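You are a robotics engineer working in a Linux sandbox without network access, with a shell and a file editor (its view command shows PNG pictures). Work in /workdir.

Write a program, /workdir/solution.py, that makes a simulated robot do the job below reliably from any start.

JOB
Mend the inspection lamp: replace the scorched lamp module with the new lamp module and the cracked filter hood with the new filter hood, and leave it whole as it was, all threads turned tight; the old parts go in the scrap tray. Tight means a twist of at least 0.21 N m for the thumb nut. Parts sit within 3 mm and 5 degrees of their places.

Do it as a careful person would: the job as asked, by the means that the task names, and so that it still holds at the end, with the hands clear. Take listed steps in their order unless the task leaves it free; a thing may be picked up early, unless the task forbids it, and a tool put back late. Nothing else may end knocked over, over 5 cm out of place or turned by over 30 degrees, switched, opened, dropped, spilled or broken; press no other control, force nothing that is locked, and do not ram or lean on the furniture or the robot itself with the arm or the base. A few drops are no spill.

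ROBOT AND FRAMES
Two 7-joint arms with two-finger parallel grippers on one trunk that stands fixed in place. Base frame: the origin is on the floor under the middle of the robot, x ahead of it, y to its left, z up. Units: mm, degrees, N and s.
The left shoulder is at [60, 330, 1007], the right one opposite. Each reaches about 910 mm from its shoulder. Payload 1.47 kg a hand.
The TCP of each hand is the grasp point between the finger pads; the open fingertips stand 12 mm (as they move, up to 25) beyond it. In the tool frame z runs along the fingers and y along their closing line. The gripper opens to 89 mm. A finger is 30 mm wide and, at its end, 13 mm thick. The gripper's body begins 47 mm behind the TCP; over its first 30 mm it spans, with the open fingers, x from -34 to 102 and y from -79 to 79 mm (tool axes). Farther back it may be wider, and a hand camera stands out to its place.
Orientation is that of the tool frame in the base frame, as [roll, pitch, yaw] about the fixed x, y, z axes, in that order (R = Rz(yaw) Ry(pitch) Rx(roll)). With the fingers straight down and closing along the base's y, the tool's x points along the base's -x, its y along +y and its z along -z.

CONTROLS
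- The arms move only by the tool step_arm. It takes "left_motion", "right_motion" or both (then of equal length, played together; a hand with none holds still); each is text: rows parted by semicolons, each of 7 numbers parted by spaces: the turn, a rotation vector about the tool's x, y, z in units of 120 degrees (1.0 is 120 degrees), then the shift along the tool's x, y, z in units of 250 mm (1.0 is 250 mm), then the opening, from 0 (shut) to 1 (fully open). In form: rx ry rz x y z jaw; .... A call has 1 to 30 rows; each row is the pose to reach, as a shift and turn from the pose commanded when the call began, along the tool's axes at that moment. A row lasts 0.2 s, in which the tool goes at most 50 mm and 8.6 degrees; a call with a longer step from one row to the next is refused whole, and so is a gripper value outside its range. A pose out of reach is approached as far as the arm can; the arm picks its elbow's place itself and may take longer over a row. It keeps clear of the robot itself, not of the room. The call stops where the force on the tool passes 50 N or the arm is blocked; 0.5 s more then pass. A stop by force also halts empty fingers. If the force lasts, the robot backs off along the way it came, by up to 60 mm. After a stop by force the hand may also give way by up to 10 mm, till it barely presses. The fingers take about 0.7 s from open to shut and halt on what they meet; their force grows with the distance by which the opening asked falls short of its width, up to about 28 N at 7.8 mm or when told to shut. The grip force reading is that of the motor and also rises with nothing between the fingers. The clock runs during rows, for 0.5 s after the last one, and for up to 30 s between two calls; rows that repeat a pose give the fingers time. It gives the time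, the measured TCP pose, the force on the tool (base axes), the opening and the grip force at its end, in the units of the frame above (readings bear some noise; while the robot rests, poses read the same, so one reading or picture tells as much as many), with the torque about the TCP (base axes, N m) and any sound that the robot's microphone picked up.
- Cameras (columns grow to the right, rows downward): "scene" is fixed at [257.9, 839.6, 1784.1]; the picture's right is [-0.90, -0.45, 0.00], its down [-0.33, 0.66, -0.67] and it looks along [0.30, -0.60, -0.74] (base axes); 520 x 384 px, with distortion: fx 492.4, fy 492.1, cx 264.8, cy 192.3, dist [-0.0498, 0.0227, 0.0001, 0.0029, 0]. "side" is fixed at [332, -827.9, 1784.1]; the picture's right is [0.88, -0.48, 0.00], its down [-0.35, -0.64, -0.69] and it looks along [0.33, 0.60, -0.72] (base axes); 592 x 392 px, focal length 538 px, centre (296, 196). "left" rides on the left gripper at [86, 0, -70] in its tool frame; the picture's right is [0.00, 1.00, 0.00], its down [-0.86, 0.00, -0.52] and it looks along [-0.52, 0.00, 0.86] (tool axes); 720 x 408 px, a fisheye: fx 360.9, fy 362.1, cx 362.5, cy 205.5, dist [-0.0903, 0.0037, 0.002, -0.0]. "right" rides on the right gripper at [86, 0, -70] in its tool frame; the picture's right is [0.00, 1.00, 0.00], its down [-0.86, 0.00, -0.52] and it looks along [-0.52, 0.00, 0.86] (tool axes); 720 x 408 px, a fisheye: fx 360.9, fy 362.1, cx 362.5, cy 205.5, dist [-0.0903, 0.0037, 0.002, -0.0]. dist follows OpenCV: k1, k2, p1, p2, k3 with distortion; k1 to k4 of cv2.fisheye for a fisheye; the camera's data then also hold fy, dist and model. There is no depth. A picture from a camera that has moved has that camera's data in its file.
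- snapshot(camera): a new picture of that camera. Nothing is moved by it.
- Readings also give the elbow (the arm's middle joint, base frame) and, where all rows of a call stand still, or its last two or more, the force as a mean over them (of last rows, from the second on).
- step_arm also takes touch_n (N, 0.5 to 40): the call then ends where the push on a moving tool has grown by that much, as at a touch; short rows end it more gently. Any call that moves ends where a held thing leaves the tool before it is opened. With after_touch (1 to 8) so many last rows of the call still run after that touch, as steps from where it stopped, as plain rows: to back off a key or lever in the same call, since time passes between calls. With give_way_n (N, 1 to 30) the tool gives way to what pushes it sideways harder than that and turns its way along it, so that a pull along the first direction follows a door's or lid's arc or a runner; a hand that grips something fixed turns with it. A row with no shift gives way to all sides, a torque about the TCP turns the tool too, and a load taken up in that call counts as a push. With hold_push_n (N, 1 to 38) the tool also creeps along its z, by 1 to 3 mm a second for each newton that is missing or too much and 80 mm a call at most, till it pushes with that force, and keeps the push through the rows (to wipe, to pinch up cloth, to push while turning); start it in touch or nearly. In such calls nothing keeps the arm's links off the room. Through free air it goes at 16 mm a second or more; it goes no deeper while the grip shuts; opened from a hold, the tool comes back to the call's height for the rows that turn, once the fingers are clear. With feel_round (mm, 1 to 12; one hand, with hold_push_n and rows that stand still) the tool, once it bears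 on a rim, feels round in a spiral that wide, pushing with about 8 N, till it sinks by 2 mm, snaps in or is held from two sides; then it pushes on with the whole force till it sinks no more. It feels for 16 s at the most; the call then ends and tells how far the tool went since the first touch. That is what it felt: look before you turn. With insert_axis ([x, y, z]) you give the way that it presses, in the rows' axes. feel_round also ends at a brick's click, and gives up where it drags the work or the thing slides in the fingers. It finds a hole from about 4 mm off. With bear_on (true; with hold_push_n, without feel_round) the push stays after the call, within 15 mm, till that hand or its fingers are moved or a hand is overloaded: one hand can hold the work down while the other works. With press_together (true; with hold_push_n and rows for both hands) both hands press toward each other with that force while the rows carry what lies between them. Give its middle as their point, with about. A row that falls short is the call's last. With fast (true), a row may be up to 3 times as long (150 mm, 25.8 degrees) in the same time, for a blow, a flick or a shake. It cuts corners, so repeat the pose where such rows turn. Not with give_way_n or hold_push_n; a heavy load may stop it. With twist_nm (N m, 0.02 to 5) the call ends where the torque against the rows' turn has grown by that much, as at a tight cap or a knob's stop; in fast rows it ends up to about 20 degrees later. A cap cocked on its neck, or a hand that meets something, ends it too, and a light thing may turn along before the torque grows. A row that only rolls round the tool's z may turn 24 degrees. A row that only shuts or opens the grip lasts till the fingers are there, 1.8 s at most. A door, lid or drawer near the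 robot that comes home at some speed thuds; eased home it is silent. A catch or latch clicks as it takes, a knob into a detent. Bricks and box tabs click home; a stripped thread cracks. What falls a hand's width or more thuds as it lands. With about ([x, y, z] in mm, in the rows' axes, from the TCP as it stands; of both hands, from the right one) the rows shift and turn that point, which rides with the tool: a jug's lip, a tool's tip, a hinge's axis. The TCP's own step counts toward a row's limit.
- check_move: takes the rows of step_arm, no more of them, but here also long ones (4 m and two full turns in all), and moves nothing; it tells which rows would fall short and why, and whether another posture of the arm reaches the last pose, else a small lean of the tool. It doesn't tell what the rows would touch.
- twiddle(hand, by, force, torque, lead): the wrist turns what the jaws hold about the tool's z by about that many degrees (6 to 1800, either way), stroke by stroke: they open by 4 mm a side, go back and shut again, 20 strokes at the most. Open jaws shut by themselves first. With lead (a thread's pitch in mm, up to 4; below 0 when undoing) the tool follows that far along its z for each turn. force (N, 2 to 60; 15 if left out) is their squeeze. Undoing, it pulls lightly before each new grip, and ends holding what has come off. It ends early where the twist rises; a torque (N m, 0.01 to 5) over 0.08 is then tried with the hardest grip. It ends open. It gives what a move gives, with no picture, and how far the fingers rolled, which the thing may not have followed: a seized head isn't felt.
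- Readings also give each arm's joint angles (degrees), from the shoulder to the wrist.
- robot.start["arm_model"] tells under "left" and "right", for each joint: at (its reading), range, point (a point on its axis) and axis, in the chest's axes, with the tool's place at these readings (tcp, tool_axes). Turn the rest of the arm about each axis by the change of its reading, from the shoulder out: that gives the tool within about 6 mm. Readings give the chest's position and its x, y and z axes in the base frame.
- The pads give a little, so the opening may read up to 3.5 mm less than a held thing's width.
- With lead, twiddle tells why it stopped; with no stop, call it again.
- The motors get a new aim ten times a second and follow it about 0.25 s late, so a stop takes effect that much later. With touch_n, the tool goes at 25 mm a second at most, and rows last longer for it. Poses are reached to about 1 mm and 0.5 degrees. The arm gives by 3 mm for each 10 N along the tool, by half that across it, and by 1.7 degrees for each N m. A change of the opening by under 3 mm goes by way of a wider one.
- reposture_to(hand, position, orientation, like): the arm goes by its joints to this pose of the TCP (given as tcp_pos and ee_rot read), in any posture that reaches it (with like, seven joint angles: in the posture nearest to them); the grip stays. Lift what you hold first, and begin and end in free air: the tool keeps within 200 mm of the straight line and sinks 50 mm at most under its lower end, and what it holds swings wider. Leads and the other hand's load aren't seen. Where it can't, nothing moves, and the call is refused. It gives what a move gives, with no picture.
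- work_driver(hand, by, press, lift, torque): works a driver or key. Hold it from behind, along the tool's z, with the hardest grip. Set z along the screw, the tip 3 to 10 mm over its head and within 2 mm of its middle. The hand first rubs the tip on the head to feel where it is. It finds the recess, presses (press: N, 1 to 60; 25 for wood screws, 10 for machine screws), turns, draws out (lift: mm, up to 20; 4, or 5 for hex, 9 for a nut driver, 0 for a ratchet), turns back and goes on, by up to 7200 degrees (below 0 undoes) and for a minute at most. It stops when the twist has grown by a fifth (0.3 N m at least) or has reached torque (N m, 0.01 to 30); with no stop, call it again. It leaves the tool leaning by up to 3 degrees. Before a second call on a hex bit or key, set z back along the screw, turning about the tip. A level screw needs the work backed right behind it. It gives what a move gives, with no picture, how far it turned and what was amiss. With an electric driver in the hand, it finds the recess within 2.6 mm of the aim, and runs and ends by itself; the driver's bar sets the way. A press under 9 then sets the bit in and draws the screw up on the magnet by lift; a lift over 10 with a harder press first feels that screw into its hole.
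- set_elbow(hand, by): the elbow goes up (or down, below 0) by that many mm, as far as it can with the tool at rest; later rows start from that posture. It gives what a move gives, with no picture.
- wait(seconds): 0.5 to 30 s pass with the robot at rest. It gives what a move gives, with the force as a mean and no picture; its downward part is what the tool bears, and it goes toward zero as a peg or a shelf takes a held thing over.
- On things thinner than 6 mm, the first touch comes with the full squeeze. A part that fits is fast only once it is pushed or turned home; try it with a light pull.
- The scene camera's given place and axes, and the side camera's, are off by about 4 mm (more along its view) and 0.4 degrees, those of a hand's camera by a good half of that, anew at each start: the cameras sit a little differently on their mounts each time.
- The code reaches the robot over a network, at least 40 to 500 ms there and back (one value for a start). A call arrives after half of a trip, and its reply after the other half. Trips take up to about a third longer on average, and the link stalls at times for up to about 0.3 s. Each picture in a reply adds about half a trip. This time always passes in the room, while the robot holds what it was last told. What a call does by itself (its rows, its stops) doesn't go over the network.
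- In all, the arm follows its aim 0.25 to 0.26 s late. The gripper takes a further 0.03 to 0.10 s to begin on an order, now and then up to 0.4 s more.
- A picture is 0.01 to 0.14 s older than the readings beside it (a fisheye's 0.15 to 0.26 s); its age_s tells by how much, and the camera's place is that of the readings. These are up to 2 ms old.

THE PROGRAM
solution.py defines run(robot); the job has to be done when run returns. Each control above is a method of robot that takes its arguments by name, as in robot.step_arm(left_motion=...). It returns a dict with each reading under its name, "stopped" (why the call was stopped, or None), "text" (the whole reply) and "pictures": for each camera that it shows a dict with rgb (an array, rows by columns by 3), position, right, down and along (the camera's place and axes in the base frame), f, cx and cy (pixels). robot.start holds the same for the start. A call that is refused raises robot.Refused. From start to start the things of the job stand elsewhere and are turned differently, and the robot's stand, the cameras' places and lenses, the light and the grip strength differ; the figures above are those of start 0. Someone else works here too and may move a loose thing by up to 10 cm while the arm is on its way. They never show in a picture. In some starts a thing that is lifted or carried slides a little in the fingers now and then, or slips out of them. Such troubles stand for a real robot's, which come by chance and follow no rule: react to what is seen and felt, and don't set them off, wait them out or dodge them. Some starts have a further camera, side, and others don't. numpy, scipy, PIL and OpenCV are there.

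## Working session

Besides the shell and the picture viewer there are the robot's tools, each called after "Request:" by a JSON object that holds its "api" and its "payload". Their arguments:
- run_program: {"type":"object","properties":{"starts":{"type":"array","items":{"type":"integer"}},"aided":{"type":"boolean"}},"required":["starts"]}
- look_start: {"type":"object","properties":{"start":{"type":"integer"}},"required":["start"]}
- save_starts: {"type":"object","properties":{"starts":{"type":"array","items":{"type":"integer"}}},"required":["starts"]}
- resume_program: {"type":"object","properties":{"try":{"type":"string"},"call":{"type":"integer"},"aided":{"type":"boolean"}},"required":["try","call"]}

Start 0 reads:
time: 0.0
left_tcp_pos: [363.8, 145.0, 1102.1]
left_ee_rot: [-180.0, 0.0, -180.0]
left_wrist_force: [0.0, 0.1, 0.0]
left_moment: [-0.02, -0.02, -0.04]
left_width: 89.1
left_grasp_force: 0.0
left_joint angles: [60.8, -25.7, -22.4, 117.3, -9.5, 86.7, -138.9]
left_elbow: [36.8, 414.1, 1291.5]
right_tcp_pos: [427.7, -177.4, 1051.4]
right_ee_rot: [-180.0, 0.1, 180.0]
right_wrist_force: [-0.2, 1.1, 0.9]
right_moment: [-0.02, -0.01, 0.0]
right_width: 88.8
right_grasp_force: 0.0
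right_joint angles: [83.6, -27.1, -49.4, 118.5, -20.6, 80.4, -138.9]
right_elbow: [84.2, -436.7, 1284.2]
chest position: [-0.0, -0.0, 1007.0]
chest axes: [[1.0, 0.0004, 0.0], [-0.0004, 1.0, 0.0], [0.0, 0.0, 1.0]]
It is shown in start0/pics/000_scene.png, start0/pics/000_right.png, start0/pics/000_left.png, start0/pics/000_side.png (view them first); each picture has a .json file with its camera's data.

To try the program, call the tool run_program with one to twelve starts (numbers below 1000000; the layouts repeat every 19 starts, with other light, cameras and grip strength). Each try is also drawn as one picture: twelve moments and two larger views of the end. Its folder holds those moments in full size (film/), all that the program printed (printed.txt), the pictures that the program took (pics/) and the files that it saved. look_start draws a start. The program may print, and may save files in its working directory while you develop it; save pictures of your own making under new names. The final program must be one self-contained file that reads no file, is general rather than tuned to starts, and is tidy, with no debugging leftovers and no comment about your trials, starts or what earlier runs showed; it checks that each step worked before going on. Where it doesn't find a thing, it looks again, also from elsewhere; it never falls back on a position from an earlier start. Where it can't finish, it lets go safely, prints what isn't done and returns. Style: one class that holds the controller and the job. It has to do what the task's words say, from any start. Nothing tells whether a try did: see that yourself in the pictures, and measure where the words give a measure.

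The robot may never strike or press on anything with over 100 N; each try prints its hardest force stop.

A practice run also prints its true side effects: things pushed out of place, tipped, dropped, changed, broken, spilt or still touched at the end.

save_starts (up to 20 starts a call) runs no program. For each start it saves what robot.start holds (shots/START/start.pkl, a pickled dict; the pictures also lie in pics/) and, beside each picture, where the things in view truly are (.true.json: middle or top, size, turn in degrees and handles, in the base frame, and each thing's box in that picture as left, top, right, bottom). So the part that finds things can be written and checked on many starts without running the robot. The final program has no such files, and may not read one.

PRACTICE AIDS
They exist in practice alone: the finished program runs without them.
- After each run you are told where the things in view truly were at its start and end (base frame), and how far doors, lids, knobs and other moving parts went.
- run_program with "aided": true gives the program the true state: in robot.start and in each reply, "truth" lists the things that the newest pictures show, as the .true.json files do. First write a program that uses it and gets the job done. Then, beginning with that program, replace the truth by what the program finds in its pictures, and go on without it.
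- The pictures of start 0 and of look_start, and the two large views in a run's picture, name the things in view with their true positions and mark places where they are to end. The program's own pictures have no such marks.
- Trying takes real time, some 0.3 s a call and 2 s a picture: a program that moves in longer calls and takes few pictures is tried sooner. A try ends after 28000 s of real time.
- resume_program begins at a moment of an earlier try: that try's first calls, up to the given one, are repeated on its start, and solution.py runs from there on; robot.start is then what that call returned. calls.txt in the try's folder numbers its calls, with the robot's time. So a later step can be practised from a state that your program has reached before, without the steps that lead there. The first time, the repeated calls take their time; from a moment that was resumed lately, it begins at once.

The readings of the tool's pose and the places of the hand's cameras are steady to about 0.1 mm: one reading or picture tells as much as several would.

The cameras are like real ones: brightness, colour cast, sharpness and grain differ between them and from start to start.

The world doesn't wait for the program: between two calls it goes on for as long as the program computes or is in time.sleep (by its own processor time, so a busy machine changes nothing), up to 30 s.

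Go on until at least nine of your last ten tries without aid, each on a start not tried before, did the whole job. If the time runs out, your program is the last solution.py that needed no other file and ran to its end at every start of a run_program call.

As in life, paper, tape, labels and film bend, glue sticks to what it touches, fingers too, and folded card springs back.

```bash
cd /workdir; ls -laR . | head -50; cat start0/pics/*.json; nproc; python3 -c "import cv2, scipy, numpy; print(cv2.__version__, scipy.__version__, numpy.__version__)"
```

```text
.:
total 16
drwxr-xr-x  4 agent agent 4096 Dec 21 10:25 .
drwxr-xr-x 22 root  root  4096 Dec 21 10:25 ..
drwxr-xr-x  2 agent agent 4096 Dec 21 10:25 pics
drwxr-xr-x  3 agent agent 4096 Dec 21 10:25 start0

./pics:
total 8
drwxr-xr-x 2 agent agent 4096 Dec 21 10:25 .
drwxr-xr-x 4 agent agent 4096 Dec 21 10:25 ..

./start0:
total 12
drwxr-xr-x 3 agent agent 4096 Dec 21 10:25 .
drwxr-xr-x 4 agent agent 4096 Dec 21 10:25 ..
drwxr-xr-x 2 agent agent 4096 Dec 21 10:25 pics

./start0/pics:
total 1328
drwxr-xr-x 2 agent agent   4096 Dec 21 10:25 .
drwxr-xr-x 3 agent agent   4096 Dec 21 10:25 ..
-rw-r--r-- 1 agent agent    267 Jan  1  1970 000_left.json
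-rw-r--r-- 1 agent agent 364135 Jan  1  1970 000_left.png
-rw-r--r-- 1 agent agent    268 Jan  1  1970 000_right.json
-rw-r--r-- 1 agent agent 356804 Jan  1  1970 000_right.png
-rw-r--r-- 1 agent agent    273 Jan  1  1970 000_scene.json
-rw-r--r-- 1 agent agent 283315 Jan  1  1970 000_scene.png
-rw-r--r-- 1 agent agent    195 Jan  1  1970 000_side.json
-rw-r--r-- 1 agent agent 322647 Jan  1  1970 000_side.png
{"position": [277.8, 145.0, 1171.8], "right": [0.0005, 1.0, -0.0014], "down": [0.8556, 0.0003, 0.5175], "along": [0.5175, -0.0015, -0.8556], "f": 360.9, "cx": 362.5, "cy": 205.5, "fy": 362.1, "dist": [-0.0903, 0.0037, 0.002, -0.0], "model": "fisheye", "age_s": 0.219}{"position": [342.1, -177.0, 1121.7], "right": [0.001, 1.0, -0.0014], "down": [0.8552, -0.0002, 0.5184], "along": [0.5184, -0.0017, -0.8552], "f": 360.9, "cx": 362.5, "cy": 205.5, "fy": 362.1, "dist": [-0.0903, 0.0037, 0.002, -0.0], "model": "fisheye", "age_s": 0.198}{"position": [257.9, 839.6, 1784.1], "right": [-0.8952, -0.4456, 0.0], "down": [-0.3298, 0.6625, -0.6726], "along": [0.2997, -0.6021, -0.74], "f": 492.4, "cx": 264.8, "cy": 192.3, "fy": 492.1, "dist": [-0.0498, 0.0227, 0.0001, 0.0029, 0], "model": "radial", "age_s": 0.047}{"position": [332.0, -827.9, 1784.1], "right": [0.8771, -0.4803, 0.0], "down": [-0.348, -0.6355, -0.6892], "along": [0.331, 0.6045, -0.7245], "f": 538.5, "cx": 296.0, "cy": 196.0, "age_s": 0.039}2
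4.12.0 1.16.1 2.3.5
```

View /workdir/start0/pics/000_scene.png

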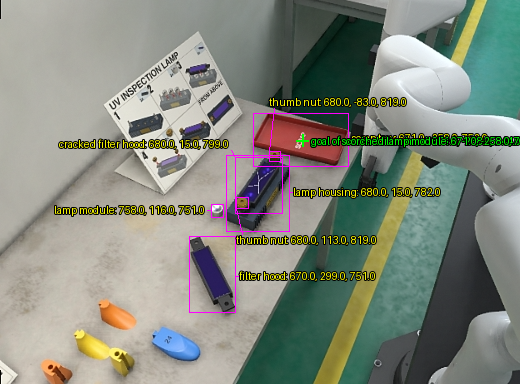

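View /workdir/start0/pics/000_right.png

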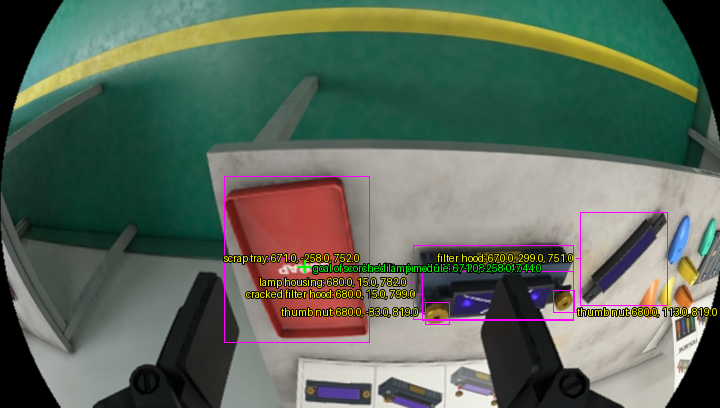

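View /workdir/start0/pics/000_left.png

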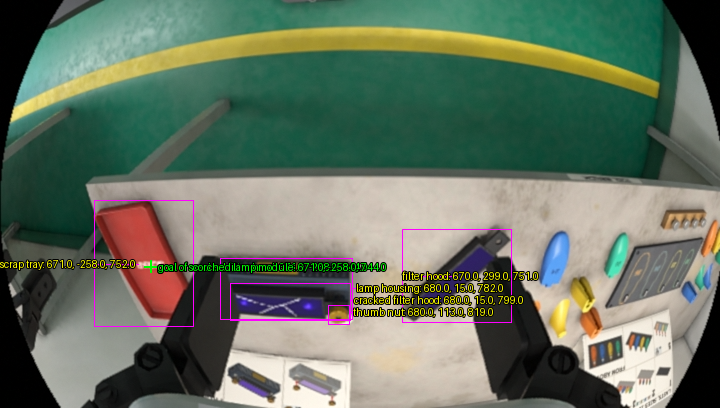

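View /workdir/start0/pics/000_side.png

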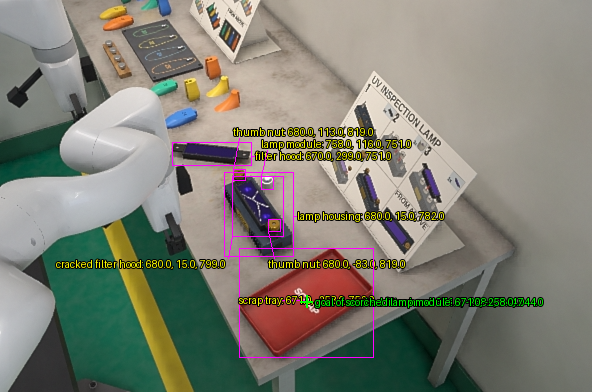

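Request:
{"api": "save_starts", "payload": {"starts": [0,1,2,3,4,5,6,7,8,9,10,11,12,13,14,15,16,17,18]}}

```text
shots/0: start.pkl, pics/000_scene.true.json, pics/000_right.true.json, pics/000_left.true.json, pics/000_side.true.json
shots/1: start.pkl, pics/000_scene.true.json, pics/000_right.true.json, pics/000_left.true.json, pics/000_side.true.json
shots/2: start.pkl, pics/000_scene.true.json, pics/000_right.true.json, pics/000_left.true.json, pics/000_side.true.json
shots/3: start.pkl, pics/000_scene.true.json, pics/000_right.true.json, pics/000_left.true.json, pics/000_side.true.json
shots/4: start.pkl, pics/000_scene.true.json, pics/000_right.true.json, pics/000_left.true.json, pics/000_side.true.json
shots/5: start.pkl, pics/000_scene.true.json, pics/000_right.true.json, pics/000_left.true.json, pics/000_side.true.json
shots/6: start.pkl, pics/000_scene.true.json, pics/000_right.true.json, pics/000_left.true.json, pics/000_side.true.json
shots/7: start.pkl, pics/000_scene.true.json, pics/000_right.true.json, pics/000_left.true.json, pics/000_side.true.json
shots/8: start.pkl, pics/000_scene.true.json, pics/000_right.true.json, pics/000_left.true.json, pics/000_side.true.json
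shots/9: start.pkl, pics/000_scene.true.json, pics/000_right.true.json, pics/000_left.true.json, pics/000_side.true.json
shots/10: start.pkl, pics/000_scene.true.json, pics/000_right.true.json, pics/000_left.true.json, pics/000_side.true.json
shots/11: start.pkl, pics/000_scene.true.json, pics/000_right.true.json, pics/000_left.true.json, pics/000_side.true.json
shots/12: start.pkl, pics/000_scene.true.json, pics/000_right.true.json, pics/000_left.true.json, pics/000_side.true.json
shots/13: start.pkl, pics/000_scene.true.json, pics/000_right.true.json, pics/000_left.true.json, pics/000_side.true.json
shots/14: start.pkl, pics/000_scene.true.json, pics/000_right.true.json, pics/000_left.true.json, pics/000_side.true.json
shots/15: start.pkl, pics/000_scene.true.json, pics/000_right.true.json, pics/000_left.true.json, pics/000_side.true.json
shots/16: start.pkl, pics/000_scene.true.json, pics/000_right.true.json, pics/000_left.true.json, pics/000_side.true.json
shots/17: start.pkl, pics/000_scene.true.json, pics/000_right.true.json, pics/000_left.true.json, pics/000_side.true.json
shots/18: start.pkl, pics/000_scene.true.json, pics/000_right.true.json, pics/000_left.true.json, pics/000_side.true.json
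```

```bash
cd /workdir; ls shots/0 shots/0/pics; cat shots/0/pics/000_scene.true.json; echo; python3 -c "
import pickle
d=pickle.load(open('shots/0/start.pkl','rb'))
for k,v in d.items():
    if k=='pictures':
        for c,p in v.items(): print(c,{a:(b.shape if a=='rgb' else b) for a,b in p.items()})
    else: print(k,repr(v))
"
```

```text
shots/0:
pics
start.pkl

shots/0/pics:
000_left.json
000_left.png
000_left.true.json
000_right.json
000_right.png
000_right.true.json
000_scene.json
000_scene.png
000_scene.true.json
000_side.json
000_side.png
000_side.true.json
{"time_s": 0.0, "things": [{"name": "filter hood", "centre": [670.0, 299.0, 751.0], "size": [226.0, 50.0, 22.0], "yaw": -38.0, "tilt": 0, "foot_top_z": [740.0, 762.0], "box": [189, 236, 235, 312]}, {"name": "lamp module", "centre": [758.0, 116.0, 751.0], "size": [31.0, 31.0, 22.0], "yaw": -51.0, "tilt": 0, "foot_top_z": [740.0, 762.0], "box": [211, 204, 223, 217]}, {"name": "thumb nut", "centre": [680.0, 113.0, 819.0], "size": [28.0, 28.0, 18.0], "yaw": -90.0, "tilt": 0, "foot_top_z": [810.0, 828.0], "box": [236, 197, 248, 208]}, {"name": "thumb nut", "centre": [680.0, -83.0, 819.0], "size": [28.0, 28.0, 18.0], "yaw": -90.0, "tilt": 0, "foot_top_z": [810.0, 828.0], "box": [269, 151, 280, 161]}, {"name": "cracked filter hood", "centre": [680.0, 15.0, 799.0], "size": [226.0, 50.0, 22.0], "yaw": -90.0, "tilt": 0, "foot_top_z": [788.0, 810.0], "box": [235, 157, 282, 213]}, {"name": "tray", "top": [671.0, -258.0, 744.0], "size": [144.0, 264.0], "yaw": -83.0}, {"name": "scrap tray", "centre": [671.0, -258.0, 752.0], "size": [150.0, 270.0, 25.0], "yaw": -83.0, "tilt": 0, "foot_top_z": [740.0, 765.0], "box": [253, 113, 348, 166]}, {"name": "lamp housing", "centre": [680.0, 15.0, 782.0], "size": [230.0, 80.0, 85.0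], "yaw": -90.0, "tilt": 0, "foot_top_z": [740.0, 825.0], "box": [226, 155, 289, 231]}]}
stopped None
text 'time: 0.0\nleft_tcp_pos: [363.8, 145.0, 1102.1]\nleft_ee_rot: [-180.0, 0.0, -180.0]\nleft_wrist_force: [0.0, 0.1, 0.0]\nleft_moment: [-0.02, -0.02, -0.04]\nleft_width: 89.1\nleft_grasp_force: 0.0\nleft_joint angles: [60.8, -25.7, -22.4, 117.3, -9.5, 86.7, -138.9]\nleft_elbow: [36.8, 414.1, 1291.5]\nright_tcp_pos: [427.7, -177.4, 1051.4]\nright_ee_rot: [-180.0, 0.1, 180.0]\nright_wrist_force: [-0.2, 1.1, 0.9]\nright_moment: [-0.02, -0.01, 0.0]\nright_width: 88.8\nright_grasp_force: 0.0\nright_joint angles: [83.6, -27.1, -49.4, 118.5, -20.6, 80.4, -138.9]\nright_elbow: [84.2, -436.7, 1284.2]\nchest position: [-0.0, -0.0, 1007.0]\nchest axes: [[1.0, 0.0004, 0.0], [-0.0004, 1.0, 0.0], [0.0, 0.0, 1.0]]'
time 0.0
left_tcp_pos [363.8, 145.0, 1102.1]
left_ee_rot [-180.0, 0.0, -180.0]
left_wrist_force [0.0, 0.1, 0.0]
left_moment [-0.02, -0.02, -0.04]
left_width 89.1
left_grasp_force 0.0
left_joint angles [60.8, -25.7, -22.4, 117.3, -9.5, 86.7, -138.9]
left_elbow [36.8, 414.1, 1291.5]
right_tcp_pos [427.7, -177.4, 1051.4]
right_ee_rot [-180.0, 0.1, 180.0]
right_wrist_force [-0.2, 1.1, 0.9]
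right_moment [-0.02, -0.01, 0.0]
right_width 88.8
right_grasp_force 0.0
right_joint angles [83.6, -27.1, -49.4, 118.5, -20.6, 80.4, -138.9]
right_elbow [84.2, -436.7, 1284.2]
chest position [-0.0, -0.0, 1007.0]
chest axes [[1.0, 0.0004, 0.0], [-0.0004, 1.0, 0.0], [0.0, 0.0, 1.0]]
scene {'position': array([ 257.9,  839.6, 1784.1]), 'right': array([-0.8952, -0.4456,  0.    ]), 'down': array([-0.3298,  0.6625, -0.6726]), 'along': array([ 0.2997, -0.6021, -0.74  ]), 'f': 492.4, 'cx': 264.8, 'cy': 192.3, 'fy': 492.1, 'dist': array([-0.0498,  0.0227,  0.0001,  0.0029,  0.    ]), 'model': 'radial', 'age_s': 0.047, 'rgb': (384, 520, 3)}
right {'position': array([ 342.1, -177. , 1121.7]), 'right': array([ 0.001 ,  1.    , -0.0014]), 'down': array([ 8.552e-01, -2.000e-04,  5.184e-01]), 'along': array([ 0.5184, -0.0017, -0.8552]), 'f': 360.9, 'cx': 362.5, 'cy': 205.5, 'fy': 362.1, 'dist': array([-0.0903,  0.0037,  0.002 , -0.    ]), 'model': 'fisheye', 'age_s': 0.198, 'rgb': (408, 720, 3)}
left {'position': array([ 277.8,  145. , 1171.8]), 'right': array([ 5.0e-04,  1.0e+00, -1.4e-03]), 'down': array([8.556e-01, 3.000e-04, 5.175e-01]), 'along': array([ 0.5175, -0.0015, -0.8556]), 'f': 360.9, 'cx': 362.5, 'cy': 205.5, 'fy': 362.1, 'dist': array([-0.0903,  0.0037,  0.002 , -0.    ]), 'model': 'fisheye', 'age_s': 0.219, 'rgb': (408, 720, 3)}
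side {'position': array([ 332. , -827.9, 1784.1]), 'right': array([ 0.8771, -0.4803,  0.    ]), 'down': array([-0.348 , -0.6355, -0.6892]), 'along': array([ 0.331 ,  0.6045, -0.7245]), 'f': 538.5, 'cx': 296.0, 'cy': 196.0, 'age_s': 0.039, 'rgb': (392, 592, 3)}
arm_model {'left': {'at': [60.85, -25.72, -22.39, 117.33, -9.53, 86.73, -138.94], 'range': [[-175.0, 175.0], [-116.0, 118.0], [-175.0, 175.0], [-3.0, 181.0], [-175.0, 175.0], [-95.0, 178.0], [-175.0, 175.0]], 'point': [[60.0, 330.0, 0.0], [60.0, 330.0, 0.0], [-1.9, 441.1, 264.0], [36.8, 412.6, 285.0], [306.4, 194.9, 341.8], [306.4, 194.9, 341.8], [363.8, 145.0, 244.8]], 'axis': [[0.0, 0.0, -1.0], [0.8733, 0.4871, 0.0], [0.2114, -0.379, -0.9009], [0.6404, 0.7501, -0.1653], [-0.753, 0.6555, 0.057], [0.6566, 0.7543, 0.0], [0.0, 0.0, 1.0]], 'slides': [False, False, False, False, False, False, False], 'tcp': [363.8, 145.0, 95.0], 'tool_axes': [[-1.0, -0.0004, 0.0], [-0.0004, 1.0, 0.0], [0.0, 0.0, -1.0]]}, 'right': {'at': [83.64, -27.06, -49.45, 118.55, -20.58, 80.42, -138.92], 'range': [[-175.0, 175.0], [-116.0, 118.0], [-175.0, 175.0], [-3.0, 181.0], [-175.0, 175.0], [-95.0, 178.0], [-175.0, 175.0]], 'point': [[60.0, -330.0, 0.0], [60.0, -330.0, 0.0], [45.2, -462.5, 260.9], [88.3, -436.7, 276.4], [369.9, -227.5, 291.3], [369.9, -227.5, 291.3], [427.3, -177.6, 194.3]], 'axis': [[0.0, 0.0, 1.0], [-0.9939, 0.1107, 0.0], [-0.0504, -0.4522, 0.8905], [-0.5713, 0.7444, 0.3457], [0.7437, 0.6477, -0.1657], [-0.6569, 0.754, -0.001], [0.0013, -0.0003, -1.0]], 'slides': [False, False, False, False, False, False, False], 'tcp': [427.5, -177.6, 44.5], 'tool_axes': [[-1.0, 0.0003, -0.0013], [0.0003, 1.0, -0.0003], [0.0013, -0.0003, -1.0]]}}
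```

```bash
cd /workdir; cat > tools_truth.py <<'E'
import json,glob,pickle
def truth(s):
    T={}
    for f in sorted(glob.glob(f'shots/{s}/pics/*.true.json')):
        for t in json.load(open(f))['things']:
            k=t['name']; c=t.get('centre',t.get('top'))
            T.setdefault(k,{})[tuple(c)]=t
    return {k:list(v.values()) for k,v in T.items()}
if __name__=='__main__':
    for s in range(19):
        d=pickle.load(open(f'shots/{s}/start.pkl','rb'))
        print('==',s,list(d['pictures']),d['left_tcp_pos'],d['right_tcp_pos'],d['chest position'],d['pictures']['scene']['position'],d['pictures']['scene']['rgb'].shape,d['pictures']['left']['rgb'].shape,d['pictures']['left']['f'],d['pictures']['left'].get('model'))
        for k,v in sorted(truth(s).items()):
            for t in v: print('   ',k,t.get('centre',t.get('top')),t['size'],t['yaw'],t.get('foot_top_z'),{a:b for a,b in t.items() if a not in('name','centre','size','yaw','foot_top_z','box','tilt','top')})
E
python3 tools_truth.py
```

```text
== 0 ['scene', 'right', 'left', 'side'] [363.8, 145.0, 1102.1] [427.7, -177.4, 1051.4] [-0.0, -0.0, 1007.0] [ 257.9  839.6 1784.1] (384, 520, 3) (408, 720, 3) 360.9 fisheye
    cracked filter hood [680.0, 15.0, 799.0] [226.0, 50.0, 22.0] -90.0 [788.0, 810.0] {}
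    filter hood [670.0, 299.0, 751.0] [226.0, 50.0, 22.0] -38.0 [740.0, 762.0] {}
    lamp housing [680.0, 15.0, 782.0] [230.0, 80.0, 85.0] -90.0 [740.0, 825.0] {}
    lamp module [758.0, 116.0, 751.0] [31.0, 31.0, 22.0] -51.0 [740.0, 762.0] {}
    scrap tray [671.0, -258.0, 752.0] [150.0, 270.0, 25.0] -83.0 [740.0, 765.0] {}
    thumb nut [680.0, 113.0, 819.0] [28.0, 28.0, 18.0] -90.0 [810.0, 828.0] {}
    thumb nut [680.0, -83.0, 819.0] [28.0, 28.0, 18.0] -90.0 [810.0, 828.0] {}
    tray [671.0, -258.0, 744.0] [144.0, 264.0] -83.0 None {}
== 1 ['scene', 'right', 'left', 'side'] [444.1, 129.9, 1055.0] [375.1, -270.9, 1073.2] [0.1, 0.1, 1006.9] [ 466.8  555.5 1479.5] (384, 520, 3) (408, 720, 3) 360.9 fisheye
    blue last forepart [546.0, 345.0, 751.0] [114.0, 53.0, 22.0] -180.0 [740.0, 762.0] {}
    cracked filter hood [580.0, -135.0, 799.0] [226.0, 50.0, 22.0] -90.0 [788.0, 810.0] {}
    filter hood [666.0, 180.0, 751.0] [226.0, 50.0, 22.0] 14.0 [740.0, 762.0] {}
    lamp housing [580.0, -135.0, 782.0] [230.0, 80.0, 85.0] -90.0 [740.0, 825.0] {}
    lamp module [560.0, 24.0, 751.0] [31.0, 31.0, 22.0] -129.0 [740.0, 762.0] {}
    scrap tray [601.0, -406.0, 752.0] [150.0, 270.0, 25.0] -80.0 [740.0, 765.0] {}
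    thumb nut [580.0, -37.0, 819.0] [28.0, 28.0, 18.0] -90.0 [810.0, 828.0] {}
    thumb nut [580.0, -233.0, 819.0] [28.0, 28.0, 18.0] -90.0 [810.0, 828.0] {}
    tray [601.0, -406.0, 744.0] [144.0, 264.0] -80.0 None {}
== 2 ['scene', 'right', 'left', 'side'] [377.9, 102.2, 1103.6] [374.5, -271.8, 1065.8] [-0.0, 0.0, 1007.0] [   28.  -1063.   1594.3] (384, 520, 3) (408, 720, 3) 360.9 fisheye
    blue last forepart [446.0, 345.0, 751.0] [114.0, 53.0, 22.0] -180.0 [740.0, 762.0] {}
    cracked filter hood [480.0, -135.0, 799.0] [226.0, 50.0, 22.0] -90.0 [788.0, 810.0] {}
    filter hood [581.0, 97.0, 751.0] [226.0, 50.0, 22.0] -148.0 [740.0, 762.0] {}
    lamp housing [480.0, -135.0, 782.0] [230.0, 80.0, 85.0] -90.0 [740.0, 825.0] {}
    lamp module [583.0, -77.0, 751.0] [31.0, 31.0, 22.0] 39.0 [740.0, 762.0] {}
    scrap tray [523.0, -393.0, 752.0] [150.0, 270.0, 25.0] -86.0 [740.0, 765.0] {}
    thumb nut [480.0, -37.0, 819.0] [28.0, 28.0, 18.0] -90.0 [810.0, 828.0] {}
    thumb nut [480.0, -233.0, 819.0] [28.0, 28.0, 18.0] -90.0 [810.0, 828.0] {}
    tray [523.0, -393.0, 744.0] [144.0, 264.0] -86.0 None {}
== 3 ['scene', 'right', 'left', 'side'] [429.4, 172.1, 1024.1] [426.3, -180.0, 1060.7] [-0.2, 0.0, 1007.0] [ 445.8 -750.  1395.9] (384, 520, 3) (408, 720, 3) 360.9 fisheye
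    blue last forepart [496.0, 495.0, 751.0] [114.0, 53.0, 22.0] -180.0 [740.0, 762.0] {}
    cracked filter hood [530.0, 15.0, 799.0] [226.0, 50.0, 22.0] -90.0 [788.0, 810.0] {}
    filter hood [521.0, 349.0, 751.0] [226.0, 50.0, 22.0] 6.0 [740.0, 762.0] {}
    lamp housing [530.0, 15.0, 782.0] [230.0, 80.0, 85.0] -90.0 [740.0, 825.0] {}
    lamp module [432.0, 0.0, 751.0] [31.0, 31.0, 22.0] -176.0 [740.0, 762.0] {}
    scrap tray [552.0, -243.0, 752.0] [150.0, 270.0, 25.0] -76.0 [740.0, 765.0] {}
    thumb nut [530.0, 113.0, 819.0] [28.0, 28.0, 18.0] -90.0 [810.0, 828.0] {}
    thumb nut [530.0, -83.0, 819.0] [28.0, 28.0, 18.0] -90.0 [810.0, 828.0] {}
    tray [552.0, -243.0, 744.0] [144.0, 264.0] -76.0 None {}
== 4 ['scene', 'right', 'left', 'side'] [411.5, 211.5, 1036.7] [442.3, -136.1, 996.5] [0.1, 0.2, 1007.1] [ 510.5 -710.3 1424.6] (384, 520, 3) (408, 720, 3) 360.9 fisheye
    blue last forepart [596.0, 495.0, 751.0] [114.0, 53.0, 22.0] -180.0 [740.0, 762.0] {}
    cracked filter hood [630.0, 15.0, 799.0] [226.0, 50.0, 22.0] -90.0 [788.0, 810.0] {}
    filter hood [591.0, 325.0, 751.0] [226.0, 50.0, 22.0] -6.0 [740.0, 762.0] {}
    lamp housing [630.0, 15.0, 782.0] [230.0, 80.0, 85.0] -90.0 [740.0, 825.0] {}
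    lamp module [737.0, 132.0, 751.0] [31.0, 31.0, 22.0] -85.0 [740.0, 762.0] {}
    scrap tray [680.0, -254.0, 752.0] [150.0, 270.0, 25.0] -90.0 [740.0, 765.0] {}
    thumb nut [630.0, 113.0, 819.0] [28.0, 28.0, 18.0] -90.0 [810.0, 828.0] {}
    thumb nut [630.0, -83.0, 819.0] [28.0, 28.0, 18.0] -90.0 [810.0, 828.0] {}
    tray [680.0, -254.0, 744.0] [144.0, 264.0] -90.0 None {}
== 5 ['scene', 'right', 'left', 'side'] [394.7, 241.7, 1072.2] [454.4, -87.4, 1042.4] [0.2, 0.1, 1007.1] [ 365.8  781.9 1422.7] (384, 520, 3) (408, 720, 3) 360.9 fisheye
    cracked filter hood [580.0, 65.0, 799.0] [226.0, 50.0, 22.0] -90.0 [788.0, 810.0] {}
    filter hood [574.0, 324.0, 751.0] [226.0, 50.0, 22.0] -94.0 [740.0, 762.0] {}
    lamp housing [580.0, 65.0, 782.0] [230.0, 80.0, 85.0] -90.0 [740.0, 825.0] {}
    lamp module [690.0, 161.0, 751.0] [31.0, 31.0, 22.0] -2.0 [740.0, 762.0] {}
    scrap tray [644.0, -181.0, 752.0] [150.0, 270.0, 25.0] -92.0 [740.0, 765.0] {}
    thumb nut [580.0, 163.0, 819.0] [28.0, 28.0, 18.0] -90.0 [810.0, 828.0] {}
    thumb nut [580.0, -33.0, 819.0] [28.0, 28.0, 18.0] -90.0 [810.0, 828.0] {}
    tray [644.0, -181.0, 744.0] [144.0, 264.0] -92.0 None {}
== 6 ['scene', 'right', 'left', 'side'] [440.8, 140.8, 1024.5] [410.6, -213.6, 1071.9] [-0.1, -0.0, 1007.0] [ 627.2 -741.  1520.2] (384, 520, 3) (408, 720, 3) 360.9 fisheye
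    blue last forepart [596.0, 395.0, 751.0] [114.0, 53.0, 22.0] -180.0 [740.0, 762.0] {}
    cracked filter hood [630.0, -85.0, 799.0] [226.0, 50.0, 22.0] -90.0 [788.0, 810.0] {}
    filter hood [644.0, 123.0, 751.0] [226.0, 50.0, 22.0] 6.0 [740.0, 762.0] {}
    lamp housing [630.0, -85.0, 782.0] [230.0, 80.0, 85.0] -90.0 [740.0, 825.0] {}
    lamp module [513.0, 224.0, 751.0] [31.0, 31.0, 22.0] -140.0 [740.0, 762.0] {}
    scrap tray [645.0, -355.0, 752.0] [150.0, 270.0, 25.0] -92.0 [740.0, 765.0] {}
    thumb nut [630.0, 13.0, 819.0] [28.0, 28.0, 18.0] -90.0 [810.0, 828.0] {}
    thumb nut [630.0, -183.0, 819.0] [28.0, 28.0, 18.0] -90.0 [810.0, 828.0] {}
    tray [645.0, -355.0, 744.0] [144.0, 264.0] -92.0 None {}
== 7 ['scene', 'right', 'left', 'side'] [438.2, 149.8, 1003.2] [421.1, -192.0, 1024.1] [-0.0, -0.1, 1007.0] [ 395.4  352.2 1637.4] (384, 520, 3) (408, 720, 3) 360.9 fisheye
    blue last forepart [646.0, 395.0, 751.0] [114.0, 53.0, 22.0] -180.0 [740.0, 762.0] {}
    cracked filter hood [680.0, -85.0, 799.0] [226.0, 50.0, 22.0] -90.0 [788.0, 810.0] {}
    filter hood [784.0, 84.0, 751.0] [226.0, 50.0, 22.0] 91.0 [740.0, 762.0] {}
    lamp housing [680.0, -85.0, 782.0] [230.0, 80.0, 85.0] -90.0 [740.0, 825.0] {}
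    lamp module [599.0, 135.0, 751.0] [31.0, 31.0, 22.0] -178.0 [740.0, 762.0] {}
    scrap tray [700.0, -346.0, 752.0] [150.0, 270.0, 25.0] -102.0 [740.0, 765.0] {}
    thumb nut [680.0, 13.0, 819.0] [28.0, 28.0, 18.0] -90.0 [810.0, 828.0] {}
    thumb nut [680.0, -183.0, 819.0] [28.0, 28.0, 18.0] -90.0 [810.0, 828.0] {}
    tray [700.0, -346.0, 744.0] [144.0, 264.0] -102.0 None {}
== 8 ['scene', 'right', 'left', 'side'] [373.9, 116.6, 1090.3] [464.9, -330.8, 1008.1] [-0.1, -0.2, 1007.0] [ 371.2  483.4 1629.9] (384, 520, 3) (408, 720, 3) 360.9 fisheye
    blue last forepart [446.0, 395.0, 751.0] [114.0, 53.0, 22.0] -180.0 [740.0, 762.0] {}
    cracked filter hood [480.0, -85.0, 799.0] [226.0, 50.0, 22.0] -90.0 [788.0, 810.0] {}
    filter hood [437.0, 227.0, 751.0] [226.0, 50.0, 22.0] -11.0 [740.0, 762.0] {}
    lamp housing [480.0, -85.0, 782.0] [230.0, 80.0, 85.0] -90.0 [740.0, 825.0] {}
    lamp leaflet [812.0, -120.0, 873.0] [420.0, 193.0, 265.0] -102.0 [740.0, 1005.0] {}
    lamp module [605.0, -85.0, 751.0] [31.0, 31.0, 22.0] 65.0 [740.0, 762.0] {}
    scrap tray [505.0, -323.0, 752.0] [150.0, 270.0, 25.0] -82.0 [740.0, 765.0] {}
    thumb nut [480.0, 13.0, 819.0] [28.0, 28.0, 18.0] -90.0 [810.0, 828.0] {}
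    thumb nut [480.0, -183.0, 819.0] [28.0, 28.0, 18.0] -90.0 [810.0, 828.0] {}
    tray [505.0, -323.0, 744.0] [144.0, 264.0] -82.0 None {}
== 9 ['scene', 'right', 'left', 'side'] [364.4, 143.6, 1099.2] [360.2, -153.7, 1084.4] [-0.1, 0.0, 1007.0] [ 363.7  667.7 1527.9] (384, 520, 3) (408, 720, 3) 360.9 fisheye
    cracked filter hood [530.0, -35.0, 799.0] [226.0, 50.0, 22.0] -90.0 [788.0, 810.0] {}
    filter hood [648.0, 262.0, 751.0] [226.0, 50.0, 22.0] 111.0 [740.0, 762.0] {}
    lamp housing [530.0, -35.0, 782.0] [230.0, 80.0, 85.0] -90.0 [740.0, 825.0] {}
    lamp module [443.0, 111.0, 751.0] [31.0, 31.0, 22.0] -23.0 [740.0, 762.0] {}
    scrap tray [526.0, -290.0, 752.0] [150.0, 270.0, 25.0] -98.0 [740.0, 765.0] {}
    thumb nut [530.0, 63.0, 819.0] [28.0, 28.0, 18.0] -90.0 [810.0, 828.0] {}
    thumb nut [530.0, -133.0, 819.0] [28.0, 28.0, 18.0] -90.0 [810.0, 828.0] {}
    tray [526.0, -290.0, 744.0] [144.0, 264.0] -98.0 None {}
== 10 ['scene', 'right', 'left', 'side'] [424.7, 184.1, 1042.9] [441.0, -140.3, 1039.3] [0.2, -0.2, 1007.1] [ 314.6 -592.8 1448.2] (384, 520, 3) (408, 720, 3) 360.9 fisheye
    blue last forepart [546.0, 495.0, 751.0] [114.0, 53.0, 22.0] -180.0 [740.0, 762.0] {}
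    cracked filter hood [580.0, 15.0, 799.0] [226.0, 50.0, 22.0] -90.0 [788.0, 810.0] {}
    filter hood [569.0, 230.0, 751.0] [226.0, 50.0, 22.0] 32.0 [740.0, 762.0] {}
    lamp housing [580.0, 15.0, 782.0] [230.0, 80.0, 85.0] -90.0 [740.0, 825.0] {}
    lamp module [666.0, 83.0, 751.0] [31.0, 31.0, 22.0] -123.0 [740.0, 762.0] {}
    scrap tray [600.0, -204.0, 752.0] [150.0, 270.0, 25.0] -84.0 [740.0, 765.0] {}
    thumb nut [580.0, 113.0, 819.0] [28.0, 28.0, 18.0] -90.0 [810.0, 828.0] {}
    thumb nut [580.0, -83.0, 819.0] [28.0, 28.0, 18.0] -90.0 [810.0, 828.0] {}
    tray [600.0, -204.0, 744.0] [144.0, 264.0] -84.0 None {}
== 11 ['scene', 'right', 'left', 'side'] [422.4, 189.5, 1050.3] [408.6, -217.4, 1086.4] [0.0, 0.0, 1006.9] [ 372.8  624.4 1404.3] (384, 520, 3) (408, 720, 3) 360.9 fisheye
    blue last forepart [496.0, 445.0, 751.0] [114.0, 53.0, 22.0] -180.0 [740.0, 762.0] {}
    cracked filter hood [530.0, -35.0, 799.0] [226.0, 50.0, 22.0] -90.0 [788.0, 810.0] {}
    filter hood [482.0, 167.0, 751.0] [226.0, 50.0, 22.0] -16.0 [740.0, 762.0] {}
    lamp housing [530.0, -35.0, 782.0] [230.0, 80.0, 85.0] -90.0 [740.0, 825.0] {}
    lamp module [648.0, -126.0, 751.0] [31.0, 31.0, 22.0] -123.0 [740.0, 762.0] {}
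    scrap tray [538.0, -285.0, 752.0] [150.0, 270.0, 25.0] -76.0 [740.0, 765.0] {}
    thumb nut [530.0, 63.0, 819.0] [28.0, 28.0, 18.0] -90.0 [810.0, 828.0] {}
    thumb nut [530.0, -133.0, 819.0] [28.0, 28.0, 18.0] -90.0 [810.0, 828.0] {}
    tray [538.0, -285.0, 744.0] [144.0, 264.0] -76.0 None {}
== 12 ['scene', 'right', 'left', 'side'] [428.1, 175.9, 1014.7] [412.3, -209.7, 1045.2] [-0.1, -0.1, 1007.0] [ 410.7 -539.6 1600.4] (384, 520, 3) (408, 720, 3) 360.9 fisheye
    blue last forepart [596.0, 445.0, 751.0] [114.0, 53.0, 22.0] -180.0 [740.0, 762.0] {}
    cracked filter hood [630.0, -35.0, 799.0] [226.0, 50.0, 22.0] -90.0 [788.0, 810.0] {}
    filter hood [659.0, 194.0, 751.0] [226.0, 50.0, 22.0] -171.0 [740.0, 762.0] {}
    lamp housing [630.0, -35.0, 782.0] [230.0, 80.0, 85.0] -90.0 [740.0, 825.0] {}
    lamp module [732.0, -3.0, 751.0] [31.0, 31.0, 22.0] 153.0 [740.0, 762.0] {}
    scrap tray [671.0, -285.0, 752.0] [150.0, 270.0, 25.0] -84.0 [740.0, 765.0] {}
    thumb nut [630.0, 63.0, 819.0] [28.0, 28.0, 18.0] -90.0 [810.0, 828.0] {}
    thumb nut [630.0, -133.0, 819.0] [28.0, 28.0, 18.0] -90.0 [810.0, 828.0] {}
    tray [671.0, -285.0, 744.0] [144.0, 264.0] -84.0 None {}
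== 13 ['scene', 'right', 'left', 'side'] [362.1, 148.7, 1081.9] [414.4, -205.9, 1070.7] [-0.1, 0.2, 1007.0] [ 274.1 -773.3 1353.2] (384, 520, 3) (408, 720, 3) 360.9 fisheye
    cracked filter hood [530.0, -35.0, 799.0] [226.0, 50.0, 22.0] -90.0 [788.0, 810.0] {}
    filter hood [467.0, 220.0, 751.0] [226.0, 50.0, 22.0] 8.0 [740.0, 762.0] {}
    lamp housing [530.0, -35.0, 782.0] [230.0, 80.0, 85.0] -90.0 [740.0, 825.0] {}
    lamp module [718.0, 56.0, 751.0] [31.0, 31.0, 22.0] -166.0 [740.0, 762.0] {}
    scrap tray [597.0, -274.0, 752.0] [150.0, 270.0, 25.0] -85.0 [740.0, 765.0] {}
    thumb nut [530.0, 63.0, 819.0] [28.0, 28.0, 18.0] -90.0 [810.0, 828.0] {}
    thumb nut [530.0, -133.0, 819.0] [28.0, 28.0, 18.0] -90.0 [810.0, 828.0] {}
    tray [597.0, -274.0, 744.0] [144.0, 264.0] -85.0 None {}
== 14 ['scene', 'right', 'left', 'side'] [418.8, 197.2, 1075.2] [451.9, -99.5, 1016.2] [0.0, 0.0, 1007.0] [ 244.6 1056.8 1541.2] (384, 520, 3) (408, 720, 3) 360.9 fisheye
    cracked filter hood [630.0, 65.0, 799.0] [226.0, 50.0, 22.0] -90.0 [788.0, 810.0] {}
    filter hood [706.0, 308.0, 751.0] [226.0, 50.0, 22.0] -15.0 [740.0, 762.0] {}
    lamp housing [630.0, 65.0, 782.0] [230.0, 80.0, 85.0] -90.0 [740.0, 825.0] {}
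    lamp module [513.0, 86.0, 751.0] [31.0, 31.0, 22.0] -61.0 [740.0, 762.0] {}
    scrap tray [626.0, -181.0, 752.0] [150.0, 270.0, 25.0] -101.0 [740.0, 765.0] {}
    thumb nut [630.0, 163.0, 819.0] [28.0, 28.0, 18.0] -90.0 [810.0, 828.0] {}
    thumb nut [630.0, -33.0, 819.0] [28.0, 28.0, 18.0] -90.0 [810.0, 828.0] {}
    tray [626.0, -181.0, 744.0] [144.0, 264.0] -101.0 None {}
== 15 ['scene', 'right', 'left', 'side'] [397.0, 238.2, 1081.9] [384.6, -74.2, 1104.4] [0.2, 0.0, 1006.9] [ 425.5  711.5 1558.9] (384, 520, 3) (408, 720, 3) 360.9 fisheye
    blue last forepart [546.0, 495.0, 751.0] [114.0, 53.0, 22.0] -180.0 [740.0, 762.0] {}
    cracked filter hood [580.0, 15.0, 799.0] [226.0, 50.0, 22.0] -90.0 [788.0, 810.0] {}
    filter hood [472.0, 170.0, 751.0] [226.0, 50.0, 22.0] 89.0 [740.0, 762.0] {}
    lamp housing [580.0, 15.0, 782.0] [230.0, 80.0, 85.0] -90.0 [740.0, 825.0] {}
    lamp module [465.0, 348.0, 751.0] [31.0, 31.0, 22.0] 1.0 [740.0, 762.0] {}
    thumb nut [580.0, 113.0, 819.0] [28.0, 28.0, 18.0] -90.0 [810.0, 828.0] {}
    thumb nut [580.0, -83.0, 819.0] [28.0, 28.0, 18.0] -90.0 [810.0, 828.0] {}
    tray [610.0, -230.0, 744.0] [144.0, 264.0] -78.0 None {}
== 16 ['scene', 'right', 'left', 'side'] [384.3, 75.4, 1074.3] [418.4, -255.3, 1045.2] [0.1, -0.2, 1007.0] [ 173.   617.5 1378.4] (384, 520, 3) (408, 720, 3) 360.9 fisheye
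    blue last forepart [496.0, 345.0, 751.0] [114.0, 53.0, 22.0] -180.0 [740.0, 762.0] {}
    cracked filter hood [530.0, -135.0, 799.0] [226.0, 50.0, 22.0] -90.0 [788.0, 810.0] {}
    filter hood [481.0, 173.0, 751.0] [226.0, 50.0, 22.0] 103.0 [740.0, 762.0] {}
    lamp housing [530.0, -135.0, 782.0] [230.0, 80.0, 85.0] -90.0 [740.0, 825.0] {}
    lamp module [612.0, -20.0, 751.0] [31.0, 31.0, 22.0] 133.0 [740.0, 762.0] {}
    scrap tray [536.0, -345.0, 752.0] [150.0, 270.0, 25.0] -88.0 [740.0, 765.0] {}
    thumb nut [530.0, -37.0, 819.0] [28.0, 28.0, 18.0] -90.0 [810.0, 828.0] {}
    thumb nut [530.0, -233.0, 819.0] [28.0, 28.0, 18.0] -90.0 [810.0, 828.0] {}
    tray [536.0, -345.0, 744.0] [144.0, 264.0] -88.0 None {}
== 17 ['scene', 'right', 'left', 'side'] [425.8, 181.4, 1068.7] [368.4, -132.4, 1085.8] [0.1, 0.1, 1007.1] [ 487.4  702.4 1475.6] (384, 520, 3) (408, 720, 3) 360.9 fisheye
    cracked filter hood [580.0, 15.0, 799.0] [226.0, 50.0, 22.0] -90.0 [788.0, 810.0] {}
    filter hood [622.0, 291.0, 751.0] [226.0, 50.0, 22.0] 77.0 [740.0, 762.0] {}
    lamp housing [580.0, 15.0, 782.0] [230.0, 80.0, 85.0] -90.0 [740.0, 825.0] {}
    lamp module [676.0, -43.0, 751.0] [31.0, 31.0, 22.0] -82.0 [740.0, 762.0] {}
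    scrap tray [554.0, -201.0, 752.0] [150.0, 270.0, 25.0] -93.0 [740.0, 765.0] {}
    thumb nut [580.0, 113.0, 819.0] [28.0, 28.0, 18.0] -90.0 [810.0, 828.0] {}
    thumb nut [580.0, -83.0, 819.0] [28.0, 28.0, 18.0] -90.0 [810.0, 828.0] {}
    tray [554.0, -201.0, 744.0] [144.0, 264.0] -93.0 None {}
== 18 ['scene', 'right', 'left', 'side'] [381.0, 89.9, 1062.4] [578.8, -306.9, 1004.5] [-0.1, 0.1, 1006.9] [ 346.4  605.3 1558.5] (384, 520, 3) (408, 720, 3) 360.9 fisheye
    cracked filter hood [530.0, -85.0, 799.0] [226.0, 50.0, 22.0] -90.0 [788.0, 810.0] {}
    filter hood [517.0, 180.0, 751.0] [226.0, 50.0, 22.0] -129.0 [740.0, 762.0] {}
    lamp housing [530.0, -85.0, 782.0] [230.0, 80.0, 85.0] -90.0 [740.0, 825.0] {}
    lamp leaflet [757.0, 46.0, 873.0] [420.0, 193.0, 265.0] -99.0 [740.0, 1005.0] {}
    lamp module [437.0, -188.0, 751.0] [31.0, 31.0, 22.0] 71.0 [740.0, 762.0] {}
    scrap tray [585.0, -332.0, 752.0] [150.0, 270.0, 25.0] -102.0 [740.0, 765.0] {}
    thumb nut [530.0, 13.0, 819.0] [28.0, 28.0, 18.0] -90.0 [810.0, 828.0] {}
    thumb nut [530.0, -183.0, 819.0] [28.0, 28.0, 18.0] -90.0 [810.0, 828.0] {}
    tray [585.0, -332.0, 744.0] [144.0, 264.0] -102.0 None {}
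```

```bash
cd /workdir; mkdir -p v; cat > mont.py <<'E'
import sys,pickle,numpy as np,cv2
def mont(ims,cols,scale=1):
    h=max(i.shape[0] for i in ims); w=max(i.shape[1] for i in ims)
    rows=(len(ims)+cols-1)//cols
    M=np.zeros((rows*h,cols*w,3),np.uint8)
    for k,i in enumerate(ims):
        r,c=divmod(k,cols); M[r*h:r*h+i.shape[0],c*w:c*w+i.shape[1]]=i
    if scale!=1: M=cv2.resize(M,None,fx=scale,fy=scale,interpolation=cv2.INTER_CUBIC if scale>1 else cv2.INTER_AREA)
    return M
def save(f,im): cv2.imwrite(f,im[...,::-1])
def load(s): return pickle.load(open(f'shots/{s}/start.pkl','rb'))
if __name__=='__main__':
    ims=[load(s)['pictures']['scene']['rgb'] for s in range(19)]
    save('v/scenesA.png',mont(ims[:9],3)); save('v/scenesB.png',mont(ims[9:],4))
E
python3 mont.py
```

```text
(no output)
```

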